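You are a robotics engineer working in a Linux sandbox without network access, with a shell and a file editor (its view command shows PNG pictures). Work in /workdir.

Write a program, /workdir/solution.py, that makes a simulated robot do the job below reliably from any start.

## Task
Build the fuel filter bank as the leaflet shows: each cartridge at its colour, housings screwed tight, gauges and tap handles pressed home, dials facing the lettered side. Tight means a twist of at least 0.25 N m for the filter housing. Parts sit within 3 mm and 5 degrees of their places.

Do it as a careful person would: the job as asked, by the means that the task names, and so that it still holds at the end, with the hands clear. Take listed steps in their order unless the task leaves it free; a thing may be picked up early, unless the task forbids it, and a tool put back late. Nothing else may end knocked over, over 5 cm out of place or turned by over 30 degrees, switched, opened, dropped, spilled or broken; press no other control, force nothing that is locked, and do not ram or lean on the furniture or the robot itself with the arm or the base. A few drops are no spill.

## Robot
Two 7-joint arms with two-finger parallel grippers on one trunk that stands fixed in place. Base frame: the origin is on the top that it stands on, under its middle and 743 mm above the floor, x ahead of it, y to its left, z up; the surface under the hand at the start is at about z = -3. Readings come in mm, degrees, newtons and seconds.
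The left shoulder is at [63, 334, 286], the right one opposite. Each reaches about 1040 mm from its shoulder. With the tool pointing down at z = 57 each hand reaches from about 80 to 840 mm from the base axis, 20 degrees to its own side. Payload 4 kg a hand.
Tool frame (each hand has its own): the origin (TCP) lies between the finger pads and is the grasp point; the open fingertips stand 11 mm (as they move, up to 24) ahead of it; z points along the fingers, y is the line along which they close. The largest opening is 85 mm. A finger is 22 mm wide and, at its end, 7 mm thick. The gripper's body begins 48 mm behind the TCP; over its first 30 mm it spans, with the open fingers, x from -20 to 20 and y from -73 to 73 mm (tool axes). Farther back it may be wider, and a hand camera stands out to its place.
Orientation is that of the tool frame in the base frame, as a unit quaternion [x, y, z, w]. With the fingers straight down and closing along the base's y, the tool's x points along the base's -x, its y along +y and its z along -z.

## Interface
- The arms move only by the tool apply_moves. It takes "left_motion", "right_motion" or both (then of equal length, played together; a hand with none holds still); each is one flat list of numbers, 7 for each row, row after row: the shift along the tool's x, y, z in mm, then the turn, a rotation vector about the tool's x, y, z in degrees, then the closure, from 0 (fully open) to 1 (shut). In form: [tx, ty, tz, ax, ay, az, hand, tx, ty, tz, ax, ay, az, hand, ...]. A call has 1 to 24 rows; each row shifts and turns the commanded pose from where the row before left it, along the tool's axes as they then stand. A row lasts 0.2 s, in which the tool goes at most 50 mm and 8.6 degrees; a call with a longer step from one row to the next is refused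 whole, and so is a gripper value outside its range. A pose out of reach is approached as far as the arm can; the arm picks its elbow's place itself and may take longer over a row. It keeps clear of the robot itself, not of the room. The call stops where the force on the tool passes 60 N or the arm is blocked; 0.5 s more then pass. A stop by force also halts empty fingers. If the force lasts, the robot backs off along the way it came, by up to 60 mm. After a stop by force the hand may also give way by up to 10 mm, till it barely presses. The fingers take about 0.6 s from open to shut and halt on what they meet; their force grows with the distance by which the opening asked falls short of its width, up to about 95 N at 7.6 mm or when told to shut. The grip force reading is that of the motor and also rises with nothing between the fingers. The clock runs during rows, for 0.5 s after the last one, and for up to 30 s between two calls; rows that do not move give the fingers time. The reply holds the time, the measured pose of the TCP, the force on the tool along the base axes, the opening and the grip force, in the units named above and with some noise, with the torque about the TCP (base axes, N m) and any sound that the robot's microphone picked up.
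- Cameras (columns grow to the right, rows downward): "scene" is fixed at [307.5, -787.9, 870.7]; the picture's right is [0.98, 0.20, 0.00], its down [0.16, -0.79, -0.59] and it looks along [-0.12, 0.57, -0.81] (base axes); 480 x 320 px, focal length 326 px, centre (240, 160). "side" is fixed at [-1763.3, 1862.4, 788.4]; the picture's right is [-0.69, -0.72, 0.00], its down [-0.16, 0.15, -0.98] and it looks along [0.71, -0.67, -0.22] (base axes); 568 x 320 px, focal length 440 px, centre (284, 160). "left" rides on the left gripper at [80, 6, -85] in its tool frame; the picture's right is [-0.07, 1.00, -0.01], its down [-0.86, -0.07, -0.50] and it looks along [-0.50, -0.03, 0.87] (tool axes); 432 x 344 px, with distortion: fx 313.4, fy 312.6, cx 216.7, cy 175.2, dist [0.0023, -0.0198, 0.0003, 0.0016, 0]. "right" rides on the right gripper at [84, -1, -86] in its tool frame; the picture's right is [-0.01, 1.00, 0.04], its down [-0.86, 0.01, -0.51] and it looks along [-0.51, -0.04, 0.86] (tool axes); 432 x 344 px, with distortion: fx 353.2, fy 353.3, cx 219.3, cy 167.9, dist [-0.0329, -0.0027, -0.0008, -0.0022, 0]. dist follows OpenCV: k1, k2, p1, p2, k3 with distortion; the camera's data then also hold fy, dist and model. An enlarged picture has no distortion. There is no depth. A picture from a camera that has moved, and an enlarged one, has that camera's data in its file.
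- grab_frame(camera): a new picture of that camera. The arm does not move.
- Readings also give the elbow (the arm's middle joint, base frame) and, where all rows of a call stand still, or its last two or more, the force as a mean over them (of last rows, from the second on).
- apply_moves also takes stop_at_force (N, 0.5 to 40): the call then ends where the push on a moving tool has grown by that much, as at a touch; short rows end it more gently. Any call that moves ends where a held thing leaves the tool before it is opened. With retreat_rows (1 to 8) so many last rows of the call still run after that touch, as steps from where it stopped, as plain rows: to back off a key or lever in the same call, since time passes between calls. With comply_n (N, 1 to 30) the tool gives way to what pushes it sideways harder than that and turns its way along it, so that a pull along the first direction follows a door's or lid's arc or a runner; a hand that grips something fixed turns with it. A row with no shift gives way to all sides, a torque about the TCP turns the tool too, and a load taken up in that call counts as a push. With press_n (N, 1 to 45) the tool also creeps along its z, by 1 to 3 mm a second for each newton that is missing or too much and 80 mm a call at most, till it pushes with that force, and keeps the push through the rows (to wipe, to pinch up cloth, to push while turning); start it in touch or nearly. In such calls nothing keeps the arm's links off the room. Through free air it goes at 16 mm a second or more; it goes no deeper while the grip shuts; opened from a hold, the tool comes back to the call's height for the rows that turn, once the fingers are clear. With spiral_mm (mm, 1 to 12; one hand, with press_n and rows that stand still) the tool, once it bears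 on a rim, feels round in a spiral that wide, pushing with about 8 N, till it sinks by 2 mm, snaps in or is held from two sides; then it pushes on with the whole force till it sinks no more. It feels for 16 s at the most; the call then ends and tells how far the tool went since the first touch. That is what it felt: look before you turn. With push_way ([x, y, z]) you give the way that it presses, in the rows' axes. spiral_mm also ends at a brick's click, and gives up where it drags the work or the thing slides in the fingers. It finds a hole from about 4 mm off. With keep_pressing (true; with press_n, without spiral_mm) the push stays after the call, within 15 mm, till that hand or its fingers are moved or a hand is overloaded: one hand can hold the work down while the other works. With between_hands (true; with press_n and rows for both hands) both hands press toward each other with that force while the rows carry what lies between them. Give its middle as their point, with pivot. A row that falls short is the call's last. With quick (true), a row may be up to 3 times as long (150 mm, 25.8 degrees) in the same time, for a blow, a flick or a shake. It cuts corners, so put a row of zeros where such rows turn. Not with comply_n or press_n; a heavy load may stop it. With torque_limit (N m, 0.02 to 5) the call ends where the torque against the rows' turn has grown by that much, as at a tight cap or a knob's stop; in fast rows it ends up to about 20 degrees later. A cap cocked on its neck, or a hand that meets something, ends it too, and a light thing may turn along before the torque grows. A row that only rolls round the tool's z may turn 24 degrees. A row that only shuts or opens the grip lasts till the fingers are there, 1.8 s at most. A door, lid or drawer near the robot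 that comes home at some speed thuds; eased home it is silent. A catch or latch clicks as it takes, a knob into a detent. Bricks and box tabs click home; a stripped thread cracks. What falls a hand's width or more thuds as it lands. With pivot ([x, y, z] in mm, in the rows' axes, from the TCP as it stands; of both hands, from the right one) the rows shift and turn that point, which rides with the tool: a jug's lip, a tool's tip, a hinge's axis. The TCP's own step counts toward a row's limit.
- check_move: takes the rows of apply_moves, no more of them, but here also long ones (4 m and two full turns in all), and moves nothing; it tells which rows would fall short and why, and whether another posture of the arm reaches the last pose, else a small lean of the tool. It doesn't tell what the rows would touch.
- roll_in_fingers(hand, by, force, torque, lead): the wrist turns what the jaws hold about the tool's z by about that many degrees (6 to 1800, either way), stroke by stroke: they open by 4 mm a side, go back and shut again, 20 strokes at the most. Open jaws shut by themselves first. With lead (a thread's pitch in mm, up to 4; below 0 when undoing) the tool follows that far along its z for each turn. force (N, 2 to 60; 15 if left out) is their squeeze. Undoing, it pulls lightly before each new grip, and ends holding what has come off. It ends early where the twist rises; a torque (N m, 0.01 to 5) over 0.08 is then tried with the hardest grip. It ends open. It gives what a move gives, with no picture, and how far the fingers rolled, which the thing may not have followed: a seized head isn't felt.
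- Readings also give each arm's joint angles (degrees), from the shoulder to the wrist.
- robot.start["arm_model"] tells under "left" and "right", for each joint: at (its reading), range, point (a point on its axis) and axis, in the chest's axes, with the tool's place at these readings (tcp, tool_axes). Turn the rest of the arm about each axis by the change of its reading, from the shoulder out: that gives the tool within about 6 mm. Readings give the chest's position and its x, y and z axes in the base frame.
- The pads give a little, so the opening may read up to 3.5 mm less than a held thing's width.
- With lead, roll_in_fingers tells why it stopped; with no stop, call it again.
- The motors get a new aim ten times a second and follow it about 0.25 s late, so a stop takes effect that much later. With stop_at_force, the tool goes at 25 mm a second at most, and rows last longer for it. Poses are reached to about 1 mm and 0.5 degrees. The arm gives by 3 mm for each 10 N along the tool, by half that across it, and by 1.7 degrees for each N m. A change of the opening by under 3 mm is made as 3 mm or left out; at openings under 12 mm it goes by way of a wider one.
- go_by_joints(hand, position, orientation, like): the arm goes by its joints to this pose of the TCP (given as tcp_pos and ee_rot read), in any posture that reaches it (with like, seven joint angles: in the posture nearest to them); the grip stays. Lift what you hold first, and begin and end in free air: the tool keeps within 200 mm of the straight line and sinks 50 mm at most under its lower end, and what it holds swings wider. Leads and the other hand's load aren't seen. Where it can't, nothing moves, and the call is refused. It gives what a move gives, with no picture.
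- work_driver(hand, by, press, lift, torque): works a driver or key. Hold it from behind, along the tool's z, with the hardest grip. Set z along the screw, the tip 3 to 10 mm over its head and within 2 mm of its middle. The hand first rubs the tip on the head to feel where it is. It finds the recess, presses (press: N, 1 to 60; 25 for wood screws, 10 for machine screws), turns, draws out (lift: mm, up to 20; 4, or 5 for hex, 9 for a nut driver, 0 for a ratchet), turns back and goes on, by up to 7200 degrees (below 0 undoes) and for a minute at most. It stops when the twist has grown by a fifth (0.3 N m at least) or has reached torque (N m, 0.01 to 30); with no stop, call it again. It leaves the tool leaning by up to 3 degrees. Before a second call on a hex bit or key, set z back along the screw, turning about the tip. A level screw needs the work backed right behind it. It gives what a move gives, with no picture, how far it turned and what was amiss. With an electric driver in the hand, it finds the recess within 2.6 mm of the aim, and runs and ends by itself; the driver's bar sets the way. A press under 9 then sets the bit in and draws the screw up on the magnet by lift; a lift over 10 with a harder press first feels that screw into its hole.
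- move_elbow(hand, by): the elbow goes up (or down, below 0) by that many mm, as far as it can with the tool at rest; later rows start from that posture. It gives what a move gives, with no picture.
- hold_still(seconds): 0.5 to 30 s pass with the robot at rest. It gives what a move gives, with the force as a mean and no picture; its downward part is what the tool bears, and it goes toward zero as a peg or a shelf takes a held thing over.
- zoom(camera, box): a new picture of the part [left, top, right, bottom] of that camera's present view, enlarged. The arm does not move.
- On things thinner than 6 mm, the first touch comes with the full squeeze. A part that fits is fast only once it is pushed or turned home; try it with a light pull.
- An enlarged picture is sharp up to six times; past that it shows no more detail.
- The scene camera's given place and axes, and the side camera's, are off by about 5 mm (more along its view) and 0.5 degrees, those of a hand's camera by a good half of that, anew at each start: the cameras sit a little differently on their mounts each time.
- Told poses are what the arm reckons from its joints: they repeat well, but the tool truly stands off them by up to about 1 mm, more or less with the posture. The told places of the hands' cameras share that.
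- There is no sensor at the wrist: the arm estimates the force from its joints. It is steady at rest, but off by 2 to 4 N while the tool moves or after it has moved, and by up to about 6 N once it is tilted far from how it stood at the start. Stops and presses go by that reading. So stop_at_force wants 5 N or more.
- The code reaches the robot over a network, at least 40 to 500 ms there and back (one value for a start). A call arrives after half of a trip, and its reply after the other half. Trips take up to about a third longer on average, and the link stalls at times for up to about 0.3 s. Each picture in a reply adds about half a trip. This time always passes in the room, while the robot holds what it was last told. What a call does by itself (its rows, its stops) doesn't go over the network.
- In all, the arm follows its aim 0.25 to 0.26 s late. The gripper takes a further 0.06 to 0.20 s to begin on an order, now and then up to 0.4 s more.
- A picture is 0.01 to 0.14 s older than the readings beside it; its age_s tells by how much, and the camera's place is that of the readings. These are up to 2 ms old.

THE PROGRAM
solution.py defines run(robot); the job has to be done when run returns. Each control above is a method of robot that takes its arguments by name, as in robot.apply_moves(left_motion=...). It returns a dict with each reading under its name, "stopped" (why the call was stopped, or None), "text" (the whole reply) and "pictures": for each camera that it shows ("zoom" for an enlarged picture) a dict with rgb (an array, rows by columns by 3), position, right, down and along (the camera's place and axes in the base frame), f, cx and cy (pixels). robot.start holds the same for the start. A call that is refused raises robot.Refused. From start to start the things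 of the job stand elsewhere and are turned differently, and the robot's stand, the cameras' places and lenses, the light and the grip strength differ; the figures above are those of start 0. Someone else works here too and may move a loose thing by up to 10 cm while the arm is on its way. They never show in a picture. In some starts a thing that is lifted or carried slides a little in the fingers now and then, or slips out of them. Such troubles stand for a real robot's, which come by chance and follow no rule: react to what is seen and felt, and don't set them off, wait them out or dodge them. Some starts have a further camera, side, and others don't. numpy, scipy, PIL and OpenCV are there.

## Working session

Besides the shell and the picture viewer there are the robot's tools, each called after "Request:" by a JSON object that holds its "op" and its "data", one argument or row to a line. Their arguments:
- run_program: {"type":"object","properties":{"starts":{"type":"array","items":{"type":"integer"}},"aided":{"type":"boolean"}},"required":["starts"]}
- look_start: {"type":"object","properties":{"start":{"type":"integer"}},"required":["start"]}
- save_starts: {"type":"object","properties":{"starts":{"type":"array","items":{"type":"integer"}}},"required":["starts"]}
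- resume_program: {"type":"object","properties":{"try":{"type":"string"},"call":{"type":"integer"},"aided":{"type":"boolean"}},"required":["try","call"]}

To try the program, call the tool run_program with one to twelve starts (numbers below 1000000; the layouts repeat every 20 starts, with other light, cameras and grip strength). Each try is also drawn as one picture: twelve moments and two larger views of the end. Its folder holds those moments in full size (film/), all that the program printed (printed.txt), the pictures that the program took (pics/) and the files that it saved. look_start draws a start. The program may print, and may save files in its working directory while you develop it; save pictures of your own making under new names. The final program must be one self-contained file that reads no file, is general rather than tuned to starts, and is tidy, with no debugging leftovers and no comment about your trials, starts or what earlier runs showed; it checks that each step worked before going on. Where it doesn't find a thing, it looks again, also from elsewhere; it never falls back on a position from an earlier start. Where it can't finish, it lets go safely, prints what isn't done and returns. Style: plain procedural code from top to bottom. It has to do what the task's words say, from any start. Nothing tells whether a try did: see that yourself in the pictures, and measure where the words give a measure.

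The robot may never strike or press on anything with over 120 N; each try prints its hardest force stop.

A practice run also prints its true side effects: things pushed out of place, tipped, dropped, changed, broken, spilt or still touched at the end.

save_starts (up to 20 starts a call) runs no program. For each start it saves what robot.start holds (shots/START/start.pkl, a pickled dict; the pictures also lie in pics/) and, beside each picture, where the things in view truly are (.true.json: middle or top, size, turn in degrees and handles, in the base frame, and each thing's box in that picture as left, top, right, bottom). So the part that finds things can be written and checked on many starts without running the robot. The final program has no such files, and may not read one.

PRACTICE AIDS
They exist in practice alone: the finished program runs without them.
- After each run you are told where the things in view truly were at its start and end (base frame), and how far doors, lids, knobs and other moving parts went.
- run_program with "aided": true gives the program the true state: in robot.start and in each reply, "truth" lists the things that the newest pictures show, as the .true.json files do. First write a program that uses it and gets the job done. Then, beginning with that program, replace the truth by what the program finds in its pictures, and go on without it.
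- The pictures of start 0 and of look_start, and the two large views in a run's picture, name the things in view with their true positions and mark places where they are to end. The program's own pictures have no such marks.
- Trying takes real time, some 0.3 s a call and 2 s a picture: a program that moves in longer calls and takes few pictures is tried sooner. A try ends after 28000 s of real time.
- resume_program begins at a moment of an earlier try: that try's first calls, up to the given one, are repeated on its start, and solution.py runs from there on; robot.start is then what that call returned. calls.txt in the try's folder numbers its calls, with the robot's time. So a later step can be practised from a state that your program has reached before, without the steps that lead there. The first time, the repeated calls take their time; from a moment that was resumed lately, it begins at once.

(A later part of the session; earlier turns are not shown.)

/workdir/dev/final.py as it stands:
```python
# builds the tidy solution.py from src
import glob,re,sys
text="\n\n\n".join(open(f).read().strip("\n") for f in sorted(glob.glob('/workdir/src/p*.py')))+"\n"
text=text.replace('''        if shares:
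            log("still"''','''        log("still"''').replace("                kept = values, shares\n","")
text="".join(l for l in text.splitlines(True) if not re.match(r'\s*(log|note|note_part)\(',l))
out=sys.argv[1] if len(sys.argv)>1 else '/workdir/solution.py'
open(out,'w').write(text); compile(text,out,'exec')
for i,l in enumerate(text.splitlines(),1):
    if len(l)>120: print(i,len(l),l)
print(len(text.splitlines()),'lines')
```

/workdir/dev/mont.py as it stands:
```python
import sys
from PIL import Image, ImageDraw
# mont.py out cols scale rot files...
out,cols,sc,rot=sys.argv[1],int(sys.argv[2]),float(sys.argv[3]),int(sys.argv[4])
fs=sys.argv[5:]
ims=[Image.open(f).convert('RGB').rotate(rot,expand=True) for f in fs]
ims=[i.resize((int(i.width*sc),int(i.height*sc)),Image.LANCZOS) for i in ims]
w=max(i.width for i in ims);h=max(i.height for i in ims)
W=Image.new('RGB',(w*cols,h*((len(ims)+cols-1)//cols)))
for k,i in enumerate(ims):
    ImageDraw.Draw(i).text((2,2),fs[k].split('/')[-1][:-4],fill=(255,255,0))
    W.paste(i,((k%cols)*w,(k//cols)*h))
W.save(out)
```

```bash
cd /workdir && rm dev/resume.txt; grep -n "LOG\|SEAT\|Setback\|heard" runs/036_start52/log.txt | cut -c1-140; ls runs/036_start52/fits | grep confirm | tr '\n' ' '; python3 dev/mont.py v/m.png 3 0.75 0 runs/036_start52/fits/*confirm.png
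```

```text
1:SEAT 17 ('gauge', None) wall 0
10:  LOG confirm gauge [ 424. -285.   19.] [0.92] [0.5 0.1 0.5] [-0.  0. -0.]
11:  LOG still gauge [ 424. -284.   19.] [0.86]
27:  LOG handover 0.79 [-0.1 -0.2 -0.1]
51:  LOG lowered gauge [-0.6 -0.1  1.5]
54:  LOG pushed gauge [ 0.  -0.4  1.6]
58:  LOG on seat gauge [ 0.3 -0.2  2. ] [-0.1  0.1  0.7] 0.68
64:  LOG touched gauge [0.1 0.  0.9]
66:   #957 t2037.2 apply l {'press_n': 45, 'push_way': [-0.002954815119137227, 0.0026949193373457256, 0.9999920032067143]} p[299.6, 61.5, 12
67:  LOG felt gauge [ 0.8 -1.  -0.8]
73:  LOG confirm gauge [299.  62.  68.] [0.92] [0.  0.5 0. ] [-0. -0. -1.]
74:  LOG dial -1.0 [0.8 1.2 1.4 1.6]
75:Setback with a gauge: the dial faces away from the lettered side.
81:  LOG confirm gauge [299.  63.  68.] [0.76, 0.77, 0.73, 0.54, 0.67, 0.56, 0.67] [ 1.1 -0.6  0.3] [-0.  0. -1.]
82:  LOG still gauge [300.  62.  68.] [0.97]
88:   #976 t2072.3 apply l  p[299.7, 62.6, 198.0] F[0.5, -0.6, 1.2] M[-0.02, 0.34, 0.3] w19.2 g73.1  heard: pop
100:  LOG lowered gauge [ 0.4 -0.1  1.6]
103:  LOG pushed gauge [ 0.7 -0.1  1.4]
107:  LOG on seat gauge [ 0.  -0.1  2.1] [ 0.4  0.1 -0.9] 0.93
113:  LOG touched gauge [ 0.6 -0.4  0.8]
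115:   #999 t2114.2 apply l {'press_n': 45, 'push_way': [-0.0015957606359046144, 0.004177373393990902, 0.9999900014997752]} p[300.2, 61.3, 1
116:  LOG felt gauge [ 1.4 -1.2 -0.8]
122:  LOG confirm gauge [299.  62.  68.] [0.92] [ 0.5  0.4 -0. ] [ 0. -0. -2.]
123:  LOG dial -1.0 [ 0.6  9.6 30.2 41.5]
124:SEAT 18 ('gauge', None) wall 223
130:  LOG confirm gauge [ 511. -423.   13.] [0.85, 0.84, 0.51] [1.2 0.4 1. ] [-0.  0. -1.]
131:  LOG still gauge [ 512. -422.   14.] [0.8]
154:  LOG handover 0.9 [-0.1 -0.6  0.5]
176:  LOG lowered gauge [ 0.  -0.1  1.2]
179:  LOG pushed gauge [ 0.4 -0.5  1. ]
184:  LOG on seat gauge [-0.  -0.2  2.4] [0.4 0.1 0.7] 0.91
190:  LOG touched gauge [0.4 0.2 1. ]
193:  LOG felt gauge [ 2.5 -4.8 -0.3]
194:   #1069 t2250.1 apply l  p[322.1, -207.5, 169.7] F[-0.5, 0.5, 1.2] M[-0.15, 0.06, 0.24] w0.0 g71.7  heard: snap
201:  LOG confirm gauge [ 323. -208.   68.] [0.93] [0.2 0.6 0.4] [ 0. -0.  2.]
202:  LOG dial 1.0 [1.  1.6 1.8 2.1]
0906_confirm.png 0963_confirm.png 0970_confirm.png 1005_confirm.png 1011_confirm.png 1076_confirm.png 
```

View /workdir/v/m.png

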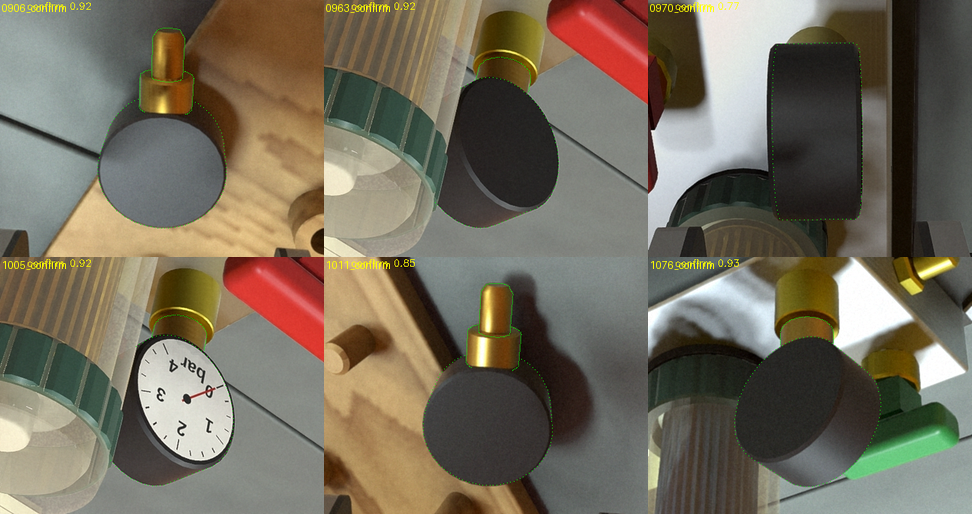

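```bash
cd /workdir && python3 dev/final.py && python3 -m py_compile solution.py && awk 'length>120' solution.py | wc -l && grep -n "log(\|note(\|note_part(" solution.py; cp solution.py /tmp/solution_037.py; rm -rf /tmp/src_037; cp -r src /tmp/src_037
```

```text
2199 lines
0
816:# Ranges of log(red / green), log(blue / green) and log brightness, all measured against the bench's grey.
836:    red, green, blue = np.log(cv2.GaussianBlur(view["rgb"].astype(np.float32), (0, 0), 0.8) + 8).transpose(2, 0, 1)
1208:# The way in which each label's log(red / green) and log(blue / green) differ from grey.
```

Request:
{"op": "run_program", "data": {
  "starts": [108,109,110,111,112,113,114,115]
}}

```text
start 108: the program ran to its end; ended at 1977 s after 1044 calls; force stops 0; side effects: none; picture: runs/037_start108/film.png
truly, at the start (base frame, mm): seal ring middle [178.0, -240.0, 15.0], turned -74.0 degrees; core tube middle [344.0, -198.0, 40.0], turned -48.0 degrees; coarse cartridge middle [154.0, 498.0, 30.0], turned -96.0 degrees; end plug middle [458.0, -442.0, 9.0], turned -36.0 degrees; seal ring middle [200.0, -307.0, 15.0], turned -60.0 degrees; core tube middle [361.0, -259.0, 40.0], turned -143.0 degrees; medium cartridge middle [353.0, 344.0, 30.0], turned 176.0 degrees; end plug middle [283.0, -418.0, 9.0], turned 42.0 degrees; seal ring middle [223.0, -384.0, 15.0], turned -78.0 degrees; core tube middle [402.0, -330.0, 40.0], turned -4.0 degrees; fine cartridge middle [411.0, 218.0, 30.0], turned 94.0 degrees; end plug middle [446.0, -39.0, 9.0], turned -114.0 degrees; filter housing middle [467.0, 454.0, 48.0], turned -82.0 degrees; filter housing middle [489.0, 258.0, 20.0], turned 86.0 degrees; filter housing middle [394.0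, 104.0, 20.0], turned 83.0 degrees; pressure gauge middle [513.0, -307.0, 5.0], turned 22.0 degrees
truly, at the end (base frame, mm): seal ring middle [295.0, -15.0, 33.0], turned -60.0 degrees; core tube middle [306.0, 148.0, 82.0], turned 50.0 degrees; coarse cartridge middle [306.0, 148.0, 82.0], turned -147.0 degrees; end plug middle [300.0, 66.0, 118.0], turned -26.0 degrees; medium cartridge middle [301.0, 66.0, 82.0], turned -168.0 degrees; end plug middle [296.0, -15.0, 118.0], turned 96.0 degrees; fine cartridge middle [296.0, -15.0, 82.0], turned 30.0 degrees; end plug middle [306.0, 147.0, 118.0], turned -32.0 degrees; filter housing middle [306.0, 148.0, 88.0], turned 75.0 degrees; filter housing middle [300.0, 66.0, 88.0], turned 57.0 degrees; filter housing middle [295.0, -16.0, 88.0], turned 24.0 degrees; pressure gauge middle [335.0, 207.0, 67.0], turned -94.0 degrees; red tap handle middle [283.0, 210.0, 57.0], turned 86.0 degrees; pressure gauge middle [317.0, -78.0, 67.0], turned -93.0 degrees; green tap handle middle [265.0, -75.0, 57.0], turned 86.0 degrees; filter parts board middle [284.0, -285.0, 9.0], turned -74.0 degrees
The filter bank is built.

start 109: the program ran to its end; ended at 2694 s after 1291 calls; force stops 0; side effects: none; picture: runs/037_start109/film.png
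truly, at the start (base frame, mm): seal ring middle [251.0, -248.0, 11.0], turned 82.0 degrees; core tube middle [407.0, -296.0, 34.0], turned 134.0 degrees; coarse cartridge middle [238.0, 532.0, 25.0], turned 3.0 degrees; end plug middle [124.0, -139.0, 5.0], turned 158.0 degrees; seal ring middle [234.0, -314.0, 11.0], turned -96.0 degrees; core tube middle [405.0, -371.0, 34.0], turned 21.0 degrees; medium cartridge middle [315.0, 244.0, 25.0], turned -162.0 degrees; end plug middle [185.0, -129.0, 5.0], turned 148.0 degrees; seal ring middle [213.0, -381.0, 11.0], turned -95.0 degrees; core tube middle [360.0, -411.0, 34.0], turned -137.0 degrees; fine cartridge middle [178.0, 242.0, 25.0], turned -11.0 degrees; end plug middle [327.0, -185.0, 5.0], turned -61.0 degrees; filter housing middle [361.0, 402.0, 16.0], turned 88.0 degrees; filter housing middle [467.0, 301.0, 16.0], turned 9.0 degrees; filter housing middle [416.0, 233.0, 42.0], turned -98.0 degrees; pressure gauge middle [408.0, -210.0, 2.0], turned -128.0 degrees
truly, at the end (base frame, mm): seal ring middle [254.0, -60.0, 28.0], turned 105.0 degrees; core tube middle [265.0, 91.0, 73.0], turned -153.0 degrees; coarse cartridge middle [265.0, 91.0, 73.0], turned -116.0 degrees; end plug middle [254.0, -60.0, 107.0], turned -144.0 degrees; seal ring middle [264.0, 91.0, 28.0], turned 18.0 degrees; core tube middle [260.0, 16.0, 73.0], turned 116.0 degrees; medium cartridge middle [260.0, 16.0, 73.0], turned -157.0 degrees; end plug middle [265.0, 90.0, 107.0], turned 134.0 degrees; seal ring middle [260.0, 16.0, 28.0], turned 36.0 degrees; core tube middle [254.0, -60.0, 73.0], turned -45.0 degrees; fine cartridge middle [254.0, -61.0, 73.0], turned 15.0 degrees; end plug middle [260.0, 17.0,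 107.0], turned 3.0 degrees; filter housing middle [259.0, 16.0, 78.0], turned -169.0 degrees; filter housing middle [254.0, -60.0, 78.0], turned -166.0 degrees; filter housing middle [265.0, 91.0, 78.0], turned 102.0 degrees; pressure gauge middle [293.0, 146.0, 59.0], turned -95.0 degrees
Setback with a ring: a part lies otherwise than it seemed.
Setback with a ring: the right hand missed the ring.
Setback with a ring: a part lies otherwise than it seemed.
Setback with a gauge: the gauge is not on its seat.
Setback with a gauge: none is to be found.
Not done: gauge.

start 110: the program ran to its end; ended at 2228 s after 1035 calls; force stops 0; side effects: none; picture: runs/037_start110/film.png
truly, at the start (base frame, mm): seal ring middle [192.0, -142.0, 19.0], turned 109.0 degrees; core tube middle [366.0, -134.0, 44.0], turned 87.0 degrees; coarse cartridge middle [219.0, 487.0, 34.0], turned 16.0 degrees; end plug middle [355.0, -265.0, 23.0], turned 139.0 degrees; seal ring middle [207.0, -210.0, 19.0], turned -77.0 degrees; core tube middle [371.0, -200.0, 44.0], turned 161.0 degrees; medium cartridge middle [359.0, 334.0, 34.0], turned -3.0 degrees; end plug middle [400.0, 130.0, 13.0], turned -72.0 degrees; seal ring middle [215.0, -290.0, 19.0], turned 83.0 degrees; core tube middle [394.0, -288.0, 44.0], turned 47.0 degrees; fine cartridge middle [356.0, 465.0, 34.0], turned -59.0 degrees; end plug middle [428.0, -7.0, 13.0], turned 18.0 degrees; filter housing middle [348.0, 560.0, 25.0], turned 51.0 degrees; filter housing middle [486.0, 469.0, 25.0], turned -30.0 degrees; filter housing middle [396.0, 216.0, 25.0], turned 48.0 degrees; pressure gauge middle [424.0, -163.0, 16.0], turned 85.0 degrees
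truly, at the end (base frame, mm): seal ring middle [249.0, 235.0, 37.0], turned -174.0 degrees; core tube middle [249.0, 235.0, 86.0], turned 85.0 degrees; coarse cartridge middle [249.0, 235.0, 86.0], turned 19.0 degrees; end plug middle [261.0, 73.0, 122.0], turned 164.0 degrees; seal ring middle [255.0, 154.0, 37.0], turned -13.0 degrees; core tube middle [255.0, 154.0, 86.0], turned -107.0 degrees; medium cartridge middle [255.0, 154.0, 86.0], turned -91.0 degrees; seal ring middle [261.0, 73.0, 37.0], turned -160.0 degrees; core tube middle [261.0, 73.0, 86.0], turned 49.0 degrees; fine cartridge middle [261.0, 73.0, 86.0], turned -176.0 degrees; end plug middle [255.0, 155.0, 122.0], turned 77.0 degrees; filter housing middle [249.0, 235.0, 92.0], turned 6.0 degrees; filter housing middle [261.0, 73.0, 92.0], turned -15.0 degrees; filter housing middle [255.0, 154.0, 92.0], turned 20.0 degrees; pressure gauge middle [270.0, 297.0, 71.0], turned -85.0 degrees; red tap handle middle [219.0, 293.0, 61.0], turned -86.0 degrees
Setback with a handle: a part is no longer where it was.
The filter bank is built.

start 111: the program ran to its end; ended at 2322 s after 1110 calls; force stops 0; side effects: none; picture: runs/037_start111/film.png
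truly, at the start (base frame, mm): seal ring middle [109.0, -652.0, 13.0], turned -56.0 degrees; core tube middle [253.0, -553.0, 38.0], turned -125.0 degrees; coarse cartridge middle [398.0, -213.0, 28.0], turned -132.0 degrees; end plug middle [327.0, -302.0, 7.0], turned 66.0 degrees; seal ring middle [137.0, -724.0, 13.0], turned -76.0 degrees; core tube middle [319.0, -645.0, 38.0], turned 137.0 degrees; medium cartridge middle [271.0, 130.0, 28.0], turned 37.0 degrees; end plug middle [223.0, -538.0, 7.0], turned 33.0 degrees; seal ring middle [171.0, -787.0, 13.0], turned 94.0 degrees; core tube middle [329.0, -726.0, 38.0], turned 177.0 degrees; fine cartridge middle [236.0, 1.0, 28.0], turned -34.0 degrees; end plug middle [429.0, -832.0, 7.0], turned -97.0 degrees; filter housing middle [435.0, 118.0, 19.0], turned 21.0 degrees; filter housing middle [386.0, 17.0, 19.0], turned 178.0 degrees; filter housing middle [439.0, -92.0, 19.0], turned 17.0 degrees; pressure gauge middle [490.0, -654.0, 3.0], turned 157.0 degrees
truly, at the end (base frame, mm): seal ring middle [264.0, -422.0, 31.0], turned -75.0 degrees; core tube middle [262.0, -260.0, 79.0], turned -47.0 degrees; coarse cartridge middle [262.0, -260.0, 79.0], turned -112.0 degrees; end plug middle [265.0, -422.0, 115.0], turned 63.0 degrees; core tube middle [264.0, -341.0, 79.0], turned 127.0 degrees; medium cartridge middle [264.0, -341.0, 79.0], turned 27.0 degrees; end plug middle [264.0, -341.0, 115.0], turned 111.0 degrees; core tube middle [265.0, -422.0, 79.0], turned 176.0 degrees; fine cartridge middle [265.0, -422.0, 79.0], turned 160.0 degrees; end plug middle [262.0, -260.0, 115.0], turned -80.0 degrees; filter housing middle [263.0, -341.0, 85.0], turned 30.0 degrees; filter housing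 middle [262.0, -260.0, 85.0], turned 30.0 degrees; filter housing middle [265.0, -422.0, 85.0], turned -87.0 degrees; pressure gauge middle [292.0, -481.0, 65.0], turned -89.0 degrees; red tap handle middle [235.0, -201.0, 54.0], turned 91.0 degrees; pressure gauge middle [286.0, -200.0, 65.0], turned -89.0 degrees
Setback with a handle: the right arm was stopped (stopped (right hand): the held thing left the tool; the commanded pose is now the measured one).
The filter bank is built.

start 112: the program ran to its end; ended at 2247 s after 1068 calls; force stops 0; side effects: none; picture: runs/037_start112/film.png
truly, at the start (base frame, mm): core tube middle [494.0, -316.0, 42.0], turned -72.0 degrees; coarse cartridge middle [343.0, 211.0, 33.0], turned -43.0 degrees; core tube middle [479.0, -377.0, 42.0], turned 139.0 degrees; medium cartridge middle [250.0, 341.0, 33.0], turned 99.0 degrees; core tube middle [454.0, -448.0, 42.0], turned -144.0 degrees; fine cartridge middle [360.0, 274.0, 33.0], turned 154.0 degrees; end plug middle [467.0, -246.0, 12.0], turned -102.0 degrees; filter housing middle [521.0, 397.0, 24.0], turned -51.0 degrees; filter housing middle [450.0, 251.0, 24.0], turned -138.0 degrees; filter housing middle [379.0, 114.0, 24.0], turned -117.0 degrees; pressure gauge middle [425.0, -284.0, 19.0], turned -64.0 degrees; red tap handle middle [132.0, 140.0, 7.0], turned 42.0 degrees; pressure gauge middle [516.0, -424.0, 13.0], turned -33.0 degrees; green tap handle middle [214.0, 201.0, 7.0], turned 1.0 degrees; filter parts board middle [380.0, -383.0, 13.0], turned -94.0 degrees; filter leaflet middle [601.0, -26.0, 127.0], turned -91.0 degrees
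truly, at the end (base frame, mm): core tube middle [280.0, 3.0, 82.0], turned 39.0 degrees; coarse cartridge middle [281.0, 3.0, 82.0], turned -33.0 degrees; end plug middle [288.0, -75.0, 117.0], turned 31.0 degrees; core tube middle [287.0, -75.0, 82.0], turned -105.0 degrees; medium cartridge middle [287.0, -75.0, 82.0], turned 118.0 degrees; end plug middle [294.0, -153.0, 117.0], turned -8.0 degrees; seal ring middle [294.0, -153.0, 36.0], turned 139.0 degrees; core tube middle [294.0, -152.0, 82.0], turned -25.0 degrees; fine cartridge middle [294.0, -152.0, 82.0], turned -149.0 degrees; end plug middle [280.0, 3.0, 117.0], turned -11.0 degrees; filter housing middle [294.0, -152.0, 88.0], turned 167.0 degrees; filter housing middle [280.0, 3.0, 88.0], turned 169.0 degrees; filter housing middle [287.0, -75.0, 88.0], turned 168.0 degrees; pressure gauge middle [300.0, 63.0, 68.0], turned -84.0 degrees; red tap handle middle [250.0, 58.0, 58.0], turned 95.0 degrees; pressure gauge middle [324.0, -208.0, 68.0], turned -84.0 degrees
The filter bank is built.

start 113: the program ran to its end; ended at 2116 s after 1032 calls; force stops 0; side effects: none; picture: runs/037_start113/film.png
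truly, at the start (base frame, mm): seal ring middle [235.0, -239.0, 12.0], turned -88.0 degrees; core tube middle [414.0, -253.0, 35.0], turned -92.0 degrees; coarse cartridge middle [176.0, 146.0, 26.0], turned -87.0 degrees; end plug middle [178.0, -25.0, 6.0], turned 102.0 degrees; seal ring middle [230.0, -303.0, 12.0], turned 87.0 degrees; core tube middle [422.0, -314.0, 35.0], turned 5.0 degrees; medium cartridge middle [378.0, 212.0, 26.0], turned 118.0 degrees; end plug middle [154.0, -404.0, 6.0], turned -154.0 degrees; seal ring middle [221.0, -379.0, 12.0], turned 61.0 degrees; core tube middle [405.0, -370.0, 35.0], turned -128.0 degrees; fine cartridge middle [270.0, 312.0, 26.0], turned -72.0 degrees; end plug middle [136.0, -180.0, 6.0], turned 126.0 degrees; filter housing middle [441.0, 402.0, 17.0], turned -149.0 degrees; filter housing middle [423.0, 277.0, 17.0], turned -64.0 degrees; filter housing middle [409.0, 126.0, 17.0], turned -131.0 degrees; pressure gauge middle [359.0, -317.0, 12.0], turned -125.0 degrees
truly, at the end (base frame, mm): coarse cartridge middle [274.0, 72.0, 75.0], turned -59.0 degrees; end plug middle [275.0, 71.0, 109.0], turned 165.0 degrees; medium cartridge middle [276.0, -5.0, 75.0], turned 177.0 degrees; end plug middle [278.0, -83.0, 109.0], turned 176.0 degrees; seal ring middle [278.0, -83.0, 29.0], turned 175.0 degrees; fine cartridge middle [278.0, -83.0, 75.0], turned -163.0 degrees; filter housing middle [276.0, -5.0, 80.0], turned 154.0 degrees; filter housing middle [278.0, -82.0, 80.0], turned 155.0 degrees; filter housing middle [274.0, 71.0, 80.0], turned 145.0 degrees; pressure gauge middle [303.0, -139.0, 61.0], turned -88.0 degrees; red tap handle middle [249.0, 128.0, 51.0], turned -88.0 degrees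; pressure gauge middle [298.0, 129.0, 61.0], turned -90.0 degrees; green tap handle middle [254.0, -140.0, 51.0], turned 91.0 degrees; filter parts board middle [308.0, -313.0, 6.0], turned -95.0 degrees
Setback with a tube: a part is no longer where it was.
The filter bank is built.

start 114: the program ran to its end; ended at 2534 s after 1058 calls; force stops 0; side effects: none; picture: runs/037_start114/film.png
truly, at the start (base frame, mm): seal ring middle [298.0, -382.0, 13.0], turned -86.0 degrees; core tube middle [510.0, -373.0, 39.0], turned -1.0 degrees; coarse cartridge middle [196.0, 161.0, 28.0], turned -61.0 degrees; end plug middle [156.0, -351.0, 6.0], turned 101.0 degrees; seal ring middle [303.0, -460.0, 13.0], turned 88.0 degrees; core tube middle [486.0, -440.0, 39.0], turned -1.0 degrees; medium cartridge middle [191.0, -8.0, 28.0], turned 159.0 degrees; end plug middle [368.0, -151.0, 6.0], turned -6.0 degrees; seal ring middle [312.0, -540.0, 13.0], turned -90.0 degrees; core tube middle [516.0, -538.0, 39.0], turned 101.0 degrees; fine cartridge middle [286.0, 381.0, 28.0], turned 81.0 degrees; end plug middle [497.0, -327.0, 16.0], turned 74.0 degrees; filter housing middle [420.0, 325.0, 18.0], turned -23.0 degrees; filter housing middle [363.0, 188.0, 18.0], turned -38.0 degrees; filter housing middle [364.0, 36.0, 18.0], turned 86.0 degrees; pressure gauge middle [545.0, -365.0, 5.0], turned 128.0 degrees
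truly, at the end (base frame, mm): seal ring middle [275.0, -8.0, 31.0], turned 11.0 degrees; core tube middle [275.0, -10.0, 82.0], turned 4.0 degrees; coarse cartridge middle [276.0, -10.0, 82.0], turned -25.0 degrees; end plug middle [284.0, -180.0, 120.0], turned 108.0 degrees; seal ring middle [279.0, -94.0, 31.0], turned 145.0 degrees; core tube middle [279.0, -94.0, 82.0], turned 127.0 degrees; medium cartridge middle [280.0, -94.0, 82.0], turned -166.0 degrees; end plug middle [275.0, -10.0, 120.0], turned -37.0 degrees; seal ring middle [283.0, -179.0, 31.0], turned -43.0 degrees; core tube middle [283.0, -179.0, 82.0], turned -120.0 degrees; fine cartridge middle [284.0, -179.0, 82.0], turned 84.0 degrees; end plug middle [279.0, -94.0, 120.0], turned 179.0 degrees; filter housing middle [279.0, -94.0, 88.0], turned 47.0 degrees; filter housing middle [274.0, -9.0, 88.0], turned -129.0 degrees; filter housing middle [283.0, -179.0, 88.0], turned 24.0 degrees; pressure gauge middle [298.0, 55.0, 67.0], turned -87.0 degrees
Setback with a gauge: the right arm was stopped (stopped in row 7 (right hand): the held thing left the tool; the commanded pose is now the measured one).
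The filter bank is built.

start 115: the program ran to its end; ended at 2978 s after 1176 calls; force stops 0; side effects: none; picture: runs/037_start115/film.png
truly, at the start (base frame, mm): seal ring middle [233.0, -377.0, 16.0], turned 103.0 degrees; core tube middle [440.0, -327.0, 41.0], turned -21.0 degrees; coarse cartridge middle [305.0, 131.0, 31.0], turned 57.0 degrees; end plug middle [353.0, -549.0, 19.0], turned -177.0 degrees; seal ring middle [252.0, -455.0, 16.0], turned -63.0 degrees; core tube middle [446.0, -383.0, 41.0], turned -92.0 degrees; medium cartridge middle [410.0, 211.0, 31.0], turned 178.0 degrees; end plug middle [208.0, -353.0, 19.0], turned 97.0 degrees; seal ring middle [272.0, -527.0, 16.0], turned 99.0 degrees; core tube middle [460.0, -483.0, 41.0], turned -92.0 degrees; fine cartridge middle [284.0, 208.0, 31.0], turned 72.0 degrees; end plug middle [513.0, -378.0, 9.0], turned 34.0 degrees; filter housing middle [467.0, 371.0, 21.0], turned -115.0 degrees; filter housing middle [590.0, 249.0, 21.0], turned 155.0 degrees; filter housing middle [411.0, 84.0, 21.0], turned -131.0 degrees; pressure gauge middle [486.0, -290.0, 5.0], turned 66.0 degrees
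truly, at the end (base frame, mm): seal ring middle [288.0, -166.0, 34.0], turned 171.0 degrees; core tube middle [289.0, -166.0, 85.0], turned -70.0 degrees; coarse cartridge middle [283.0, 4.0, 85.0], turned 105.0 degrees; end plug middle [285.0, -81.0, 123.0], turned -76.0 degrees; seal ring middle [283.0, 5.0, 34.0], turned 47.0 degrees; core tube middle [283.0, 4.0, 85.0], turned 30.0 degrees; medium cartridge middle [285.0, -81.0, 85.0], turned 150.0 degrees; end plug middle [289.0, -165.0, 123.0], turned -36.0 degrees; seal ring middle [286.0, -81.0, 34.0], turned -179.0 degrees; core tube middle [285.0, -81.0, 85.0], turned 40.0 degrees; fine cartridge middle [288.0, -166.0, 85.0], turned 2.0 degrees; end plug middle [283.0, 5.0, 123.0], turned 148.0 degrees; filter housing middle [289.0, -166.0, 91.0], turned 118.0 degrees; filter housing middle [286.0, -81.0, 91.0], turned 178.0 degrees; filter housing middle [283.0, 4.0, 91.0], turned -166.0 degrees; pressure gauge middle [307.0, 68.0, 70.0], turned -89.0 degrees
Setback with a tube: the right arm was stopped (stopped (right hand): the held thing left the tool; the commanded pose is now the measured one).
Setback with a tube: the right arm was stopped (stopped (right hand): the held thing left the tool; the commanded pose is now the measured one).
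Setback with a plug: a part is no longer where it was.
Setback with a housing: a part is no longer where it was.
The filter bank is built.
```

```bash
cd /workdir; ls runs/037_start109/pics | grep png | sort -n | tail -90 | tr '\n' ' '
```

```text
1057_zoom.png 1060_zoom.png 1063_zoom.png 1067_right.png 1070_right.png 1073_zoom.png 1076_zoom.png 1079_zoom.png 1082_zoom.png 1085_zoom.png 1088_right.png 1091_right.png 1094_zoom.png 1097_zoom.png 1102_zoom.png 1106_zoom.png 1112_zoom.png 1116_zoom.png 1120_zoom.png 1123_zoom.png 1126_right.png 1129_right.png 1132_right.png 1135_right.png 1138_right.png 1141_right.png 1144_right.png 1149_right.png 1152_right.png 1155_right.png 1158_right.png 1162_left.png 1167_left.png 1170_left.png 1173_left.png 1176_left.png 1179_left.png 1182_left.png 1185_left.png 1188_left.png 1192_left.png 1195_left.png 1198_right.png 1201_right.png 1204_right.png 1208_right.png 1212_right.png 1215_right.png 1218_right.png 1221_right.png 1224_right.png 1227_right.png 1230_right.png 1234_left.png 1238_left.png 1241_left.png 1245_left.png 1251_left.png 1254_left.png 1257_left.png 1260_left.png 1263_left.png 1266_left.png 1269_left.png 1273_zoom.png 1276_zoom.png 1279_zoom.png 1282_zoom.png 1285_zoom.png 1288_zoom.png 1291_right.png 1294_right.png 1297_right.png 1300_right.png 1303_right.png 1306_right.png 1311_right.png 1314_right.png 1317_right.png 1323_left.png 1326_left.png 1329_left.png 1332_left.png 1335_left.png 1338_left.png 1341_left.png 1344_left.png 1347_left.png 1350_zoom.png 1353_zoom.png 
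```

View /workdir/runs/037_start109/film.png

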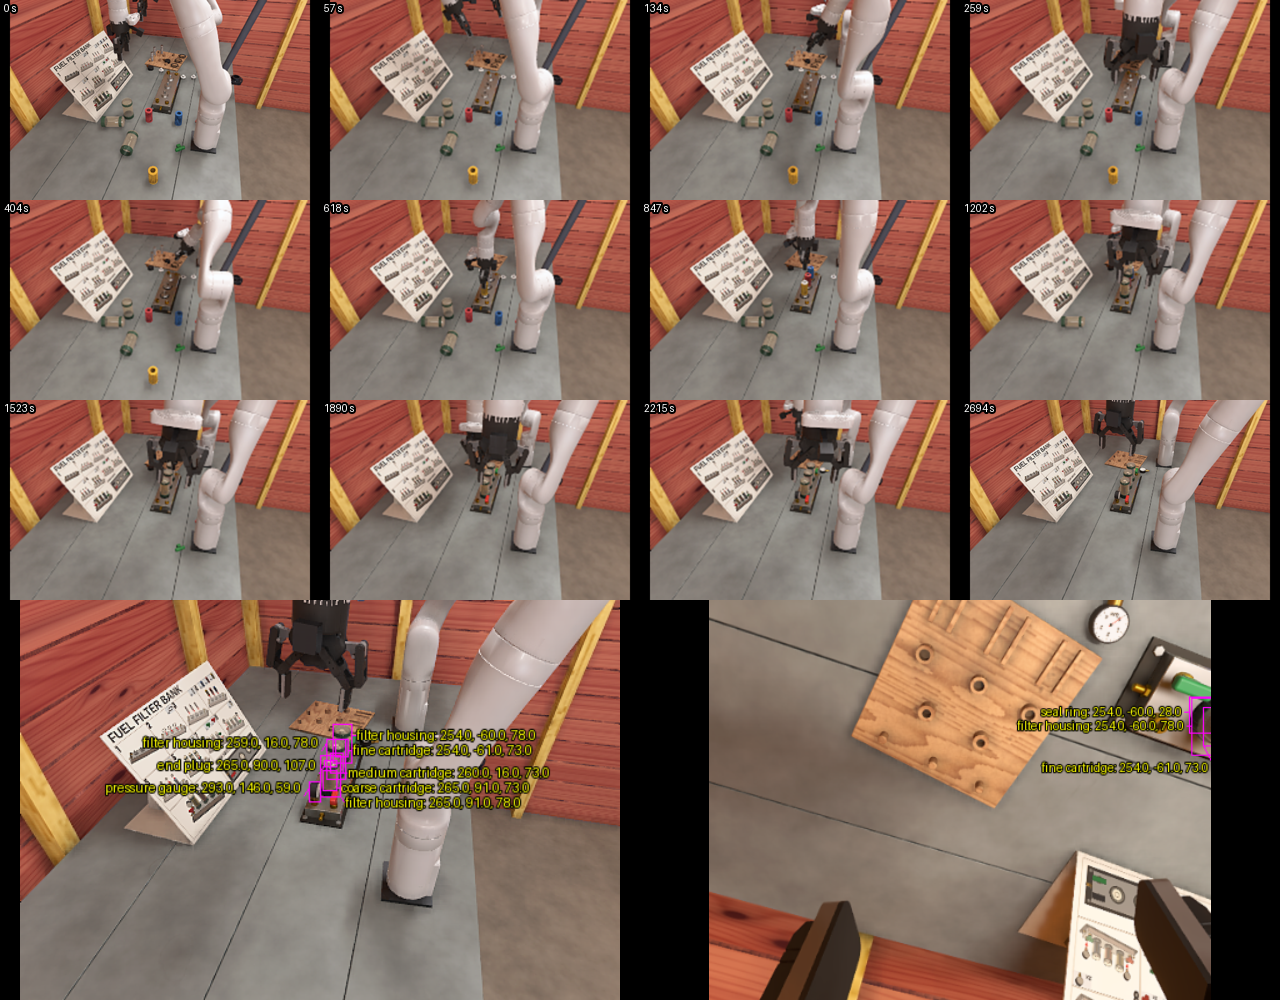

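```bash
cd /workdir && P=runs/037_start109/pics; L=$(ls $P | grep png | sort -n | awk -F_ '$1>=985 && $1<=1123'); echo $L; python3 dev/mont.py v/m.png 6 0.5 0 $(for n in $L; do echo $P/$n; done); cat src/p4a_scan.py; sed -n 95,253p src/p4b_find.py
```

```text
995_zoom.png 999_right.png 1000_zoom.png 1008_zoom.png 1013_zoom.png 1018_zoom.png 1030_zoom.png 1035_zoom.png 1047_zoom.png 1054_zoom.png 1057_zoom.png 1060_zoom.png 1063_zoom.png 1067_right.png 1070_right.png 1073_zoom.png 1076_zoom.png 1079_zoom.png 1082_zoom.png 1085_zoom.png 1088_right.png 1091_right.png 1094_zoom.png 1097_zoom.png 1102_zoom.png 1106_zoom.png 1112_zoom.png 1116_zoom.png 1120_zoom.png 1123_zoom.png
# ---------------------------------------------------------------- searching pictures for shapes

# Ranges of log(red / green), log(blue / green) and log brightness, all measured against the bench's grey.
PAINTS = {
    "red": ((0.5, 3), (-0.75, 0.3), (-9, 9)),
    "yellow": ((0.0, 0.42), (-3, -0.55), (-9, 9)),
    "blue": ((-2, -0.08), (0.22, 3), (-9, 9)),
    "green": ((-3, -0.33), (-2, 0.1), (-9, 9)),
    "moss": ((-0.5, -0.06), (-0.35, 0.06), (-9, 9)),
    "amber": ((0.03, 0.4), (-0.5, -0.05), (-9, 9)),
    "brass": ((0.08, 0.9), (-3, -0.4), (-9, 9)),
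    "tan": ((0.09, 0.9), (-3, -0.12), (-9, 9)),
    "white": ((-0.1, 0.2), (-0.22, 0.15), (0.08, 9)),
    "paper": ((0.02, 0.35), (-0.3, 0.06), (-0.3, 9)),
    "steel": ((-0.1, 0.25), (-0.25, 0.15), (-9, 9)),
    "dark": ((-0.15, 0.4), (-0.45, 0.25), (-9, -0.08)),
    "black": ((-0.3, 0.4), (-0.4, 0.3), (-9, -0.8)),
}
DIRECTIONS = 8


def tint_of(view):
    red, green, blue = np.log(cv2.GaussianBlur(view["rgb"].astype(np.float32), (0, 0), 0.8) + 8).transpose(2, 0, 1)
    return np.dstack([red - green, blue - green, green])


def learn_grey(views):
    """Takes the commonest colour in each camera's views as the bench's grey."""
    for hand in {view["hand"] for view in views}:
        tints = np.vstack([tint_of(view)[:200:5, ::5, :2].reshape(-1, 2) for view in views if view["hand"] == hand])
        grey = np.median(tints, axis=0)
        W["grey"][hand] = np.median(tints[norm(tints - grey) < 0.12], axis=0)


def prepare(view, screens=()):
    """Adds maps to a view: what the robot and the screens leave seen, where each paint is, and edges by direction."""
    hidden = np.pad(np.zeros(view["size"][::-1] - 2, np.uint8), 1, constant_values=1)
    for solid in screens_in(view, STAND + list(screens)):
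        local = skin([solid])
        uv = pixels(view, local[local[:, 2] > 10])
        if len(uv) > 2:
            cv2.fillConvexPoly(hidden, cv2.convexHull(uv.astype(np.int32)), 1)
    view["seen"] = cv2.dilate(hidden, np.ones((7, 7))) == 0
    tint = tint_of(view) - np.r_[W["grey"][view["hand"]], 0]
    grey = view["seen"] & (norm(tint[..., :2]) < 0.08)
    tint[..., 2] -= np.median(tint[grey, 2] if grey.mean() > 0.05 else tint[..., 2])
    view["paints"] = np.array([((tint > low) & (tint < high)).all(-1)
                               for low, high in map(np.transpose, PAINTS.values())])
    dx, dy = view["slopes"]
    edges = []
    for angle in np.arange(DIRECTIONS, dtype=np.float32) * np.float32(np.pi / DIRECTIONS):
        across, along = norm(dx * np.cos(angle) + dy * np.sin(angle)), norm(dx * np.sin(angle) - dy * np.cos(angle))
        strength = np.maximum(across - along, 0) ** 2
        edges.append((255 * strength / (strength + 16) * view["seen"]).astype(np.uint8))
    view["edges"] = [np.array([cv2.dilate(layer, np.ones((size, size))) for layer in edges]) for size in (1, 3, 5)]
    return view


def tally(view, maps, layers, points):
    """The mean of the maps' layers at those points of each set that are seen, and the share that is seen."""
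    u, v = np.moveaxis(np.clip(project(view, points) + 0.5, 0, view["size"] - 1).astype(int), -1, 0)
    seen = view["seen"][v, u]
    return (maps[layers, v, u] * seen).sum(-1) / np.maximum(seen.sum(-1), 1), seen.mean(-1)


def paint_match(view, probes, pose, spots=np.zeros((1, 3))):
    layers = [list(PAINTS).index(paint) for paint, _ in probes]
    return tally(view, view["paints"], layers, apply(pose, [point for _, point in probes]) + spots[:, None])


def edge_match(view, shape, pose, spots=np.zeros((1, 3)), slack=0, count=200):
    boundless = dict(view, centre=np.array([5000, 5000]), size=np.array([10000, 10000]))
    points, normals = outline(shape, inv(eye_of(view)) @ pose, boundless, [])
    if not len(points):
        return np.zeros(len(spots)), np.zeros(len(spots))
    chosen = np.linspace(0, len(points) - 1, min(count, len(points))).astype(int)
    layers = np.rint(heading(normals[chosen].T) * DIRECTIONS / 180).astype(int) % DIRECTIONS
    match, seen = tally(view, view["edges"][slack], layers, apply(pose, points[chosen]) + spots[:, None])
    return match / 255, seen


def spots_under(view, uv, heights):
    """Where the rays through these pixels come down to these heights."""
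    eye = eye_of(view)
    rays = np.column_stack([(uv - view["centre"]) / view["f"], np.ones(len(uv))]) @ eye[:3, :3].T
    return eye[:3, 3] + rays * ((heights - eye[2, 3]) / np.minimum(rays[:, 2], -0.05))[:, None]


def scan(view, shape, probes, rests, spots):
    """Tries the shape in each resting pose at each spot. Returns the best (score, pose) of each cell and rest."""
    found = []
    for rest in rests:
        paint, seen = paint_match(view, probes, rest, spots)
        good = (paint >= 0.6) & (seen >= 0.6)
        paint, near = paint[good], spots[good]
        cells = np.floor(near[:, :2] / 90) @ (1, 1000)
        for inside in (cells == number for number in np.unique(cells)):
            middle = near[inside].mean(0)
            edge, seen = edge_match(view, shape, shift(*middle) @ rest, near[inside] - middle, 1, 48)
            scores = edge * (1 + paint[inside]) / 2 * (seen >= 0.75)
            for _ in range(3):
                best = np.argmax(scores)
                if scores[best] > 0.3:
                    found.append((scores[best], shift(*near[inside][best]) @ rest))
                    scores[norm(near[inside] - near[inside][best]) < 15] = 0
    return found


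def pooled(matches):
    """The mean of (match, share seen) pairs from several views, by what each has seen."""
    return sum(match * seen for match, seen in matches) / (0.1 + sum(seen for _, seen in matches))


def likeness(views, shape, probes, pose):
    """How well edges and colours agree with the shape at this pose, from 0 to 1, over the views that show it."""
    pairs = [(edge_match(view, shape, pose), paint_match(view, probes, pose)) for view in views]
    return float(np.sum(pooled([(edge * paint, seen * probed) for (edge, seen), (paint, probed) in pairs])))


def grid(xs, ys, z):
    return np.array(list(itertools.product(xs, ys, [z])), float)


def floor_under(points):
    """The height of the bench, the tray or the bank under each point."""
    heights = np.full(np.shape(points)[:-1], W["bench"])
    for solid in W["bank_tops"] + W["tray"][:1]:
        over = distance(solid, points * (1, 1, 0) + solid["pose"][:3, 3] * UP) < 0
        heights = np.where(over, np.maximum(heights, solid["pose"][2, 3] + solid["half"][2]), heights)
    return heights



def surroundings(right, left):
    """Walls for the arms to keep inside of: behind the bench and at its two ends."""
    return [block((840, 0, 500), (100, 1500, 900))] + [block((300, y, 500), (900, 100, 900))
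                                                       for y in (right - 100, left + 100)]


def find_tray(views):
    wood = [("tan", (x, y, 0)) for x in (-90, 0, 90) for y in (-50, 60)]
    rests = [turn(z=spin) @ magnify(W["scale"]) @ shift(z=TRAY_HEIGHT) for spin in range(-135, -44, 3)]
    spots = grid(range(110, 560, 4), W["bank"][1, 3] + np.arange(-640, 640, 4), W["bench"])
    pose, size = find_fixture("tray", views, TRAY[:1], TRAY[:6], wood, rests, spots, (5, 5, 0.01, 2, 0.01))
    W["tray"] = placed(scaled(TRAY, size), pose)


def follow_tray(views):
    """Brings the place of the loose tray up to date, if these views show enough of it."""
    views = showing(views, W["tray"][:1], np.eye(4), 0.6)
    if views:
        with contextlib.suppress(Setback):
            find_tray(views)


def find_leaflet(views):
    margin = [("paper", apply(LEAFLET[0]["pose"], (x, -137, 0))) for x in range(-180, 181, 72)]
    rests = [turn(z=spin) @ magnify(size) for spin in range(-112, -67, 2) for size in (0.94, 1, 1.06, 1.12)]
    spots = grid(range(400, 640, 4), W["bank"][1, 3] + np.arange(-240, 240, 5), W["bench"])
    pose, size = find_fixture("leaflet", views, LEAFLET[:1], LEAFLET[:1], margin, rests, spots, (5, 5, 0.01, 2, 0.03))
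    W["leaflet"] = placed(scaled(LEAFLET, size), pose)


# ---------------------------------------------------------------- finding the parts

PART_LIST = {("ring", None): 3, ("tube", None): 3, ("cartridge", "yellow"): 1, ("cartridge", "red"): 1,
             ("cartridge", "blue"): 1, ("plug", None): 3, ("housing", None): 3, ("handle", "red"): 1,
             ("handle", "green"): 1, ("gauge", None): 2}

# The ways in which each kind can rest on a flat top: its turn about x and y, and the turn about the vertical
# after which it looks the same again. The rare ones come of a fall.
USUAL_RESTS = {"ring": [(0, 0, 1)], "tube": [(0, 0, 1)], "cartridge": [(0, 0, 1)], "plug": [(0, 0, 1)],
               "housing": [(0, 0, 1), (90, 0, 360)], "handle": [(0, 0, 180), (180, 0, 180), (90, 0, 360)],
               "gauge": [(90, 0, 360)]}
RARE_RESTS = {"ring": [], "tube": [(90, 0, 180)], "cartridge": [(90, 0, 180)],
              "plug": [(180, 0, 1), (45, 0, 360), (131.5, 0, 360)], "housing": [(180, 0, 1)], "handle": [(0, 46, 360)],
              "gauge": [(-90, 0, 360), (0, 69, 360), (0, 0, 180)]}


def height_of(kind):
    return corners_of(W["shapes"][kind])[:, 2].max()


def middle_of(part):
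    return apply(part["pose"], (0, 0, height_of(part["kind"]) / 2))


def sort_of(thing):
    return thing["kind"], thing["colour"]


def swapped(part):
    """The part's pose with its ends swapped."""
    return part["pose"] @ shift(z=height_of(part["kind"])) @ turn(x=180)


def resting_poses(kind, rare):
    """For each way of resting, the poses with the part's middle at the origin, and the height of that middle."""
    for x, y, period in USUAL_RESTS[kind] + RARE_RESTS[kind] * rare:
        pose = turn(x, y) @ shift(z=-height_of(kind) / 2)
        step = 15 if kind in ("plug", "handle") else 7.5
        yield ([turn(z=spin) @ pose for spin in np.arange(0, period, step)],
               -corners_of(placed(W["shapes"][kind], pose))[:, 2].min())


def probes_of(kind, colour, pose):
    """Points of a part, and the paint that is seen in their direction."""
    def circle(paint, z, radius):
        return [(paint, apply(turn(z=spin), (radius, 0, z))) for spin in range(0, 360, 90)]

    def along_top(paint, heights):
        return [(paint, apply(shift(z=z) @ turn(z=spin), 23 * pose[2, :3])) for z in heights for spin in (-25, 25)]

    upright, face_up = abs(pose[2, 2]) > 0.9, pose[2, 1] < -0.7
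    probes = {"ring": circle("dark", 2.5, 22.2),
              "tube": (circle("black", 65, 1.5) if upright else circle("steel", 20, 3)) + circle("steel", 55, 7),
              "cartridge": circle(colour, 12, 11.5) + circle(colour, 60, 11.5),
              "plug": circle("white", 13, 11) + circle("white", 18, 2),
              "housing": (circle("amber", 98, 11) + circle("amber", 50, 20) + circle("moss", 82, 23.5) if upright else
                          along_top("moss", (3, 12, 82, 88)) + along_top("amber", (20, 50, 95))),
              "handle": circle(colour, 6, 3) + [(colour, (x, 0, 19)) for x in (-17, -8, 8, 17)],
              "gauge": [("brass", (0, 0, z)) for z in (3, 7, 11, 15)] + circle("paper" if face_up else "dark", 42, 7)}
    return [(paint, np.array(point) * W["scale"]) for paint, point in probes[kind]]


def beside(part):
    """The solids round a part that rise above its foot."""
    centre, foot = middle_of(part), corners_of(shape_of(part))[:, 2].min()
    return [solid for solid in obstacles(but=part)
            if distance(solid, centre) < 350 and corners_of([solid])[:, 2].max() > foot + 1.5]


def refine(part, views, spread, reaches, start=None):
    """The pose near the part's, or near start, that fits the views best, and how well it fits the worst of them."""
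    start, centre = part["pose"] if start is None else start, middle_of(part)
    others = beside(part)
    terms = [(W["shapes"][part["kind"]], view,
              lambda values, eye=inv(eye_of(view)): eye @ nudge(start, values, centre),
              screens_in(view, others)) for view in views]
    values, shares = fit(terms, spread, reaches)
    return nudge(start, values, centre), min(shares, default=0)


def busy_pixels(view, paint, size):
    """Pixels with this paint and with edges of most directions within size pixels of them."""
    window = np.ones((size // 2 | 1,) * 2)
    maps = [view["paints"][list(PAINTS).index(paint)] & view["seen"], *(view["edges"][0] > 153)]
    near = [cv2.dilate(layer[::2, ::2].astype(np.uint8), window) for layer in maps]
    return 2 * np.argwhere((near[0] > 0) & (sum(near[1:]) > 4) & view["seen"][::2, ::2])[:, ::-1]


def has_room(part):
    """Whether the part would not stick in the bench or in any other thing; a tube may stand on a peg of the tray."""
    axis = apply(part["pose"], np.linspace(0, height_of(part["kind"]), 9)[:, None] * UP)
    points = np.vstack([skin(shape_of(part)), axis])
    solids = [solid for solid in obstacles() if all(solid is not peg for peg in W["tray"][6:9])]
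    return clearance(points, solids, 0.0) > -5 and corners_of(shape_of(part))[:, 2].min() > W["bench"] - 4


def candidates(kind, colour, views, rare=False, near=None, within=1e4):
    """Parts of this sort that the views may show, each with a score."""
    shape, found = W["shapes"][kind], []
    for view in views:
        size = int(1.2 * max(height_of(kind), 50) * view["f"] / eye_of(view)[2, 3])
        uv = busy_pixels(view, probes_of(kind, colour, np.eye(4))[0][0], size)
        for rests, height in resting_poses(kind, rare):
            floors = floor_under(spots_under(view, uv, W["bench"] + height + 5))
            if kind == "ring":
                floors += RAIL_HEIGHT * W["scale"] * (np.abs(floors - W["bench"] - TRAY_HEIGHT * W["scale"]) < 2)
            spots = spots_under(view, uv, floors + height)
            spots = spots[(np.abs(spots[:, :2] - (330, W["bank"][1, 3])) < (380, 730)).all(1)]
            spots = spots if near is None else spots[norm(spots - near) < within]
            found += scan(view, shape, probes_of(kind, colour, rests[0]), rests, spots)
    parts, tried = [], []
    for _, pose in sorted(found, key=lambda item: -item[0]):
        part = {"kind": kind, "colour": colour, "pose": pose, "done": False, "tried": []}
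        rivals = [other for other in tried if norm(middle_of(other) - middle_of(part)) < 14]
        if len(rivals) > 3 or any(norm(turn_of(inv(other["pose"]) @ pose)) < 25 for other in rivals):
            continue
        tried.append(dict(part))
        if not has_room(part):
            continue
        seeing = [view for view in views if in_picture(view, project(view, middle_of(part)))]
        seeing = showing(seeing, shape, pose, 0.6)
        options = [(refine(part, seeing, spread, (4, 3, 2, 2))[0], handicap)
                   for spread, handicap in (((3, 3, 0.3, 0.3, 0.3, 6), 0), ((3, 3, 5, 6, 6, 6), 0.04))]
        scores = [likeness(seeing, shape, probes_of(kind, colour, p), p) - handicap for p, handicap in options]
        parts.append(dict(part, pose=options[np.argmax(scores)][0], score=max(scores)))
        if len(parts) >= 2 + 6 * rare + 5 * PART_LIST[kind, colour]:
            break
    return parts
```

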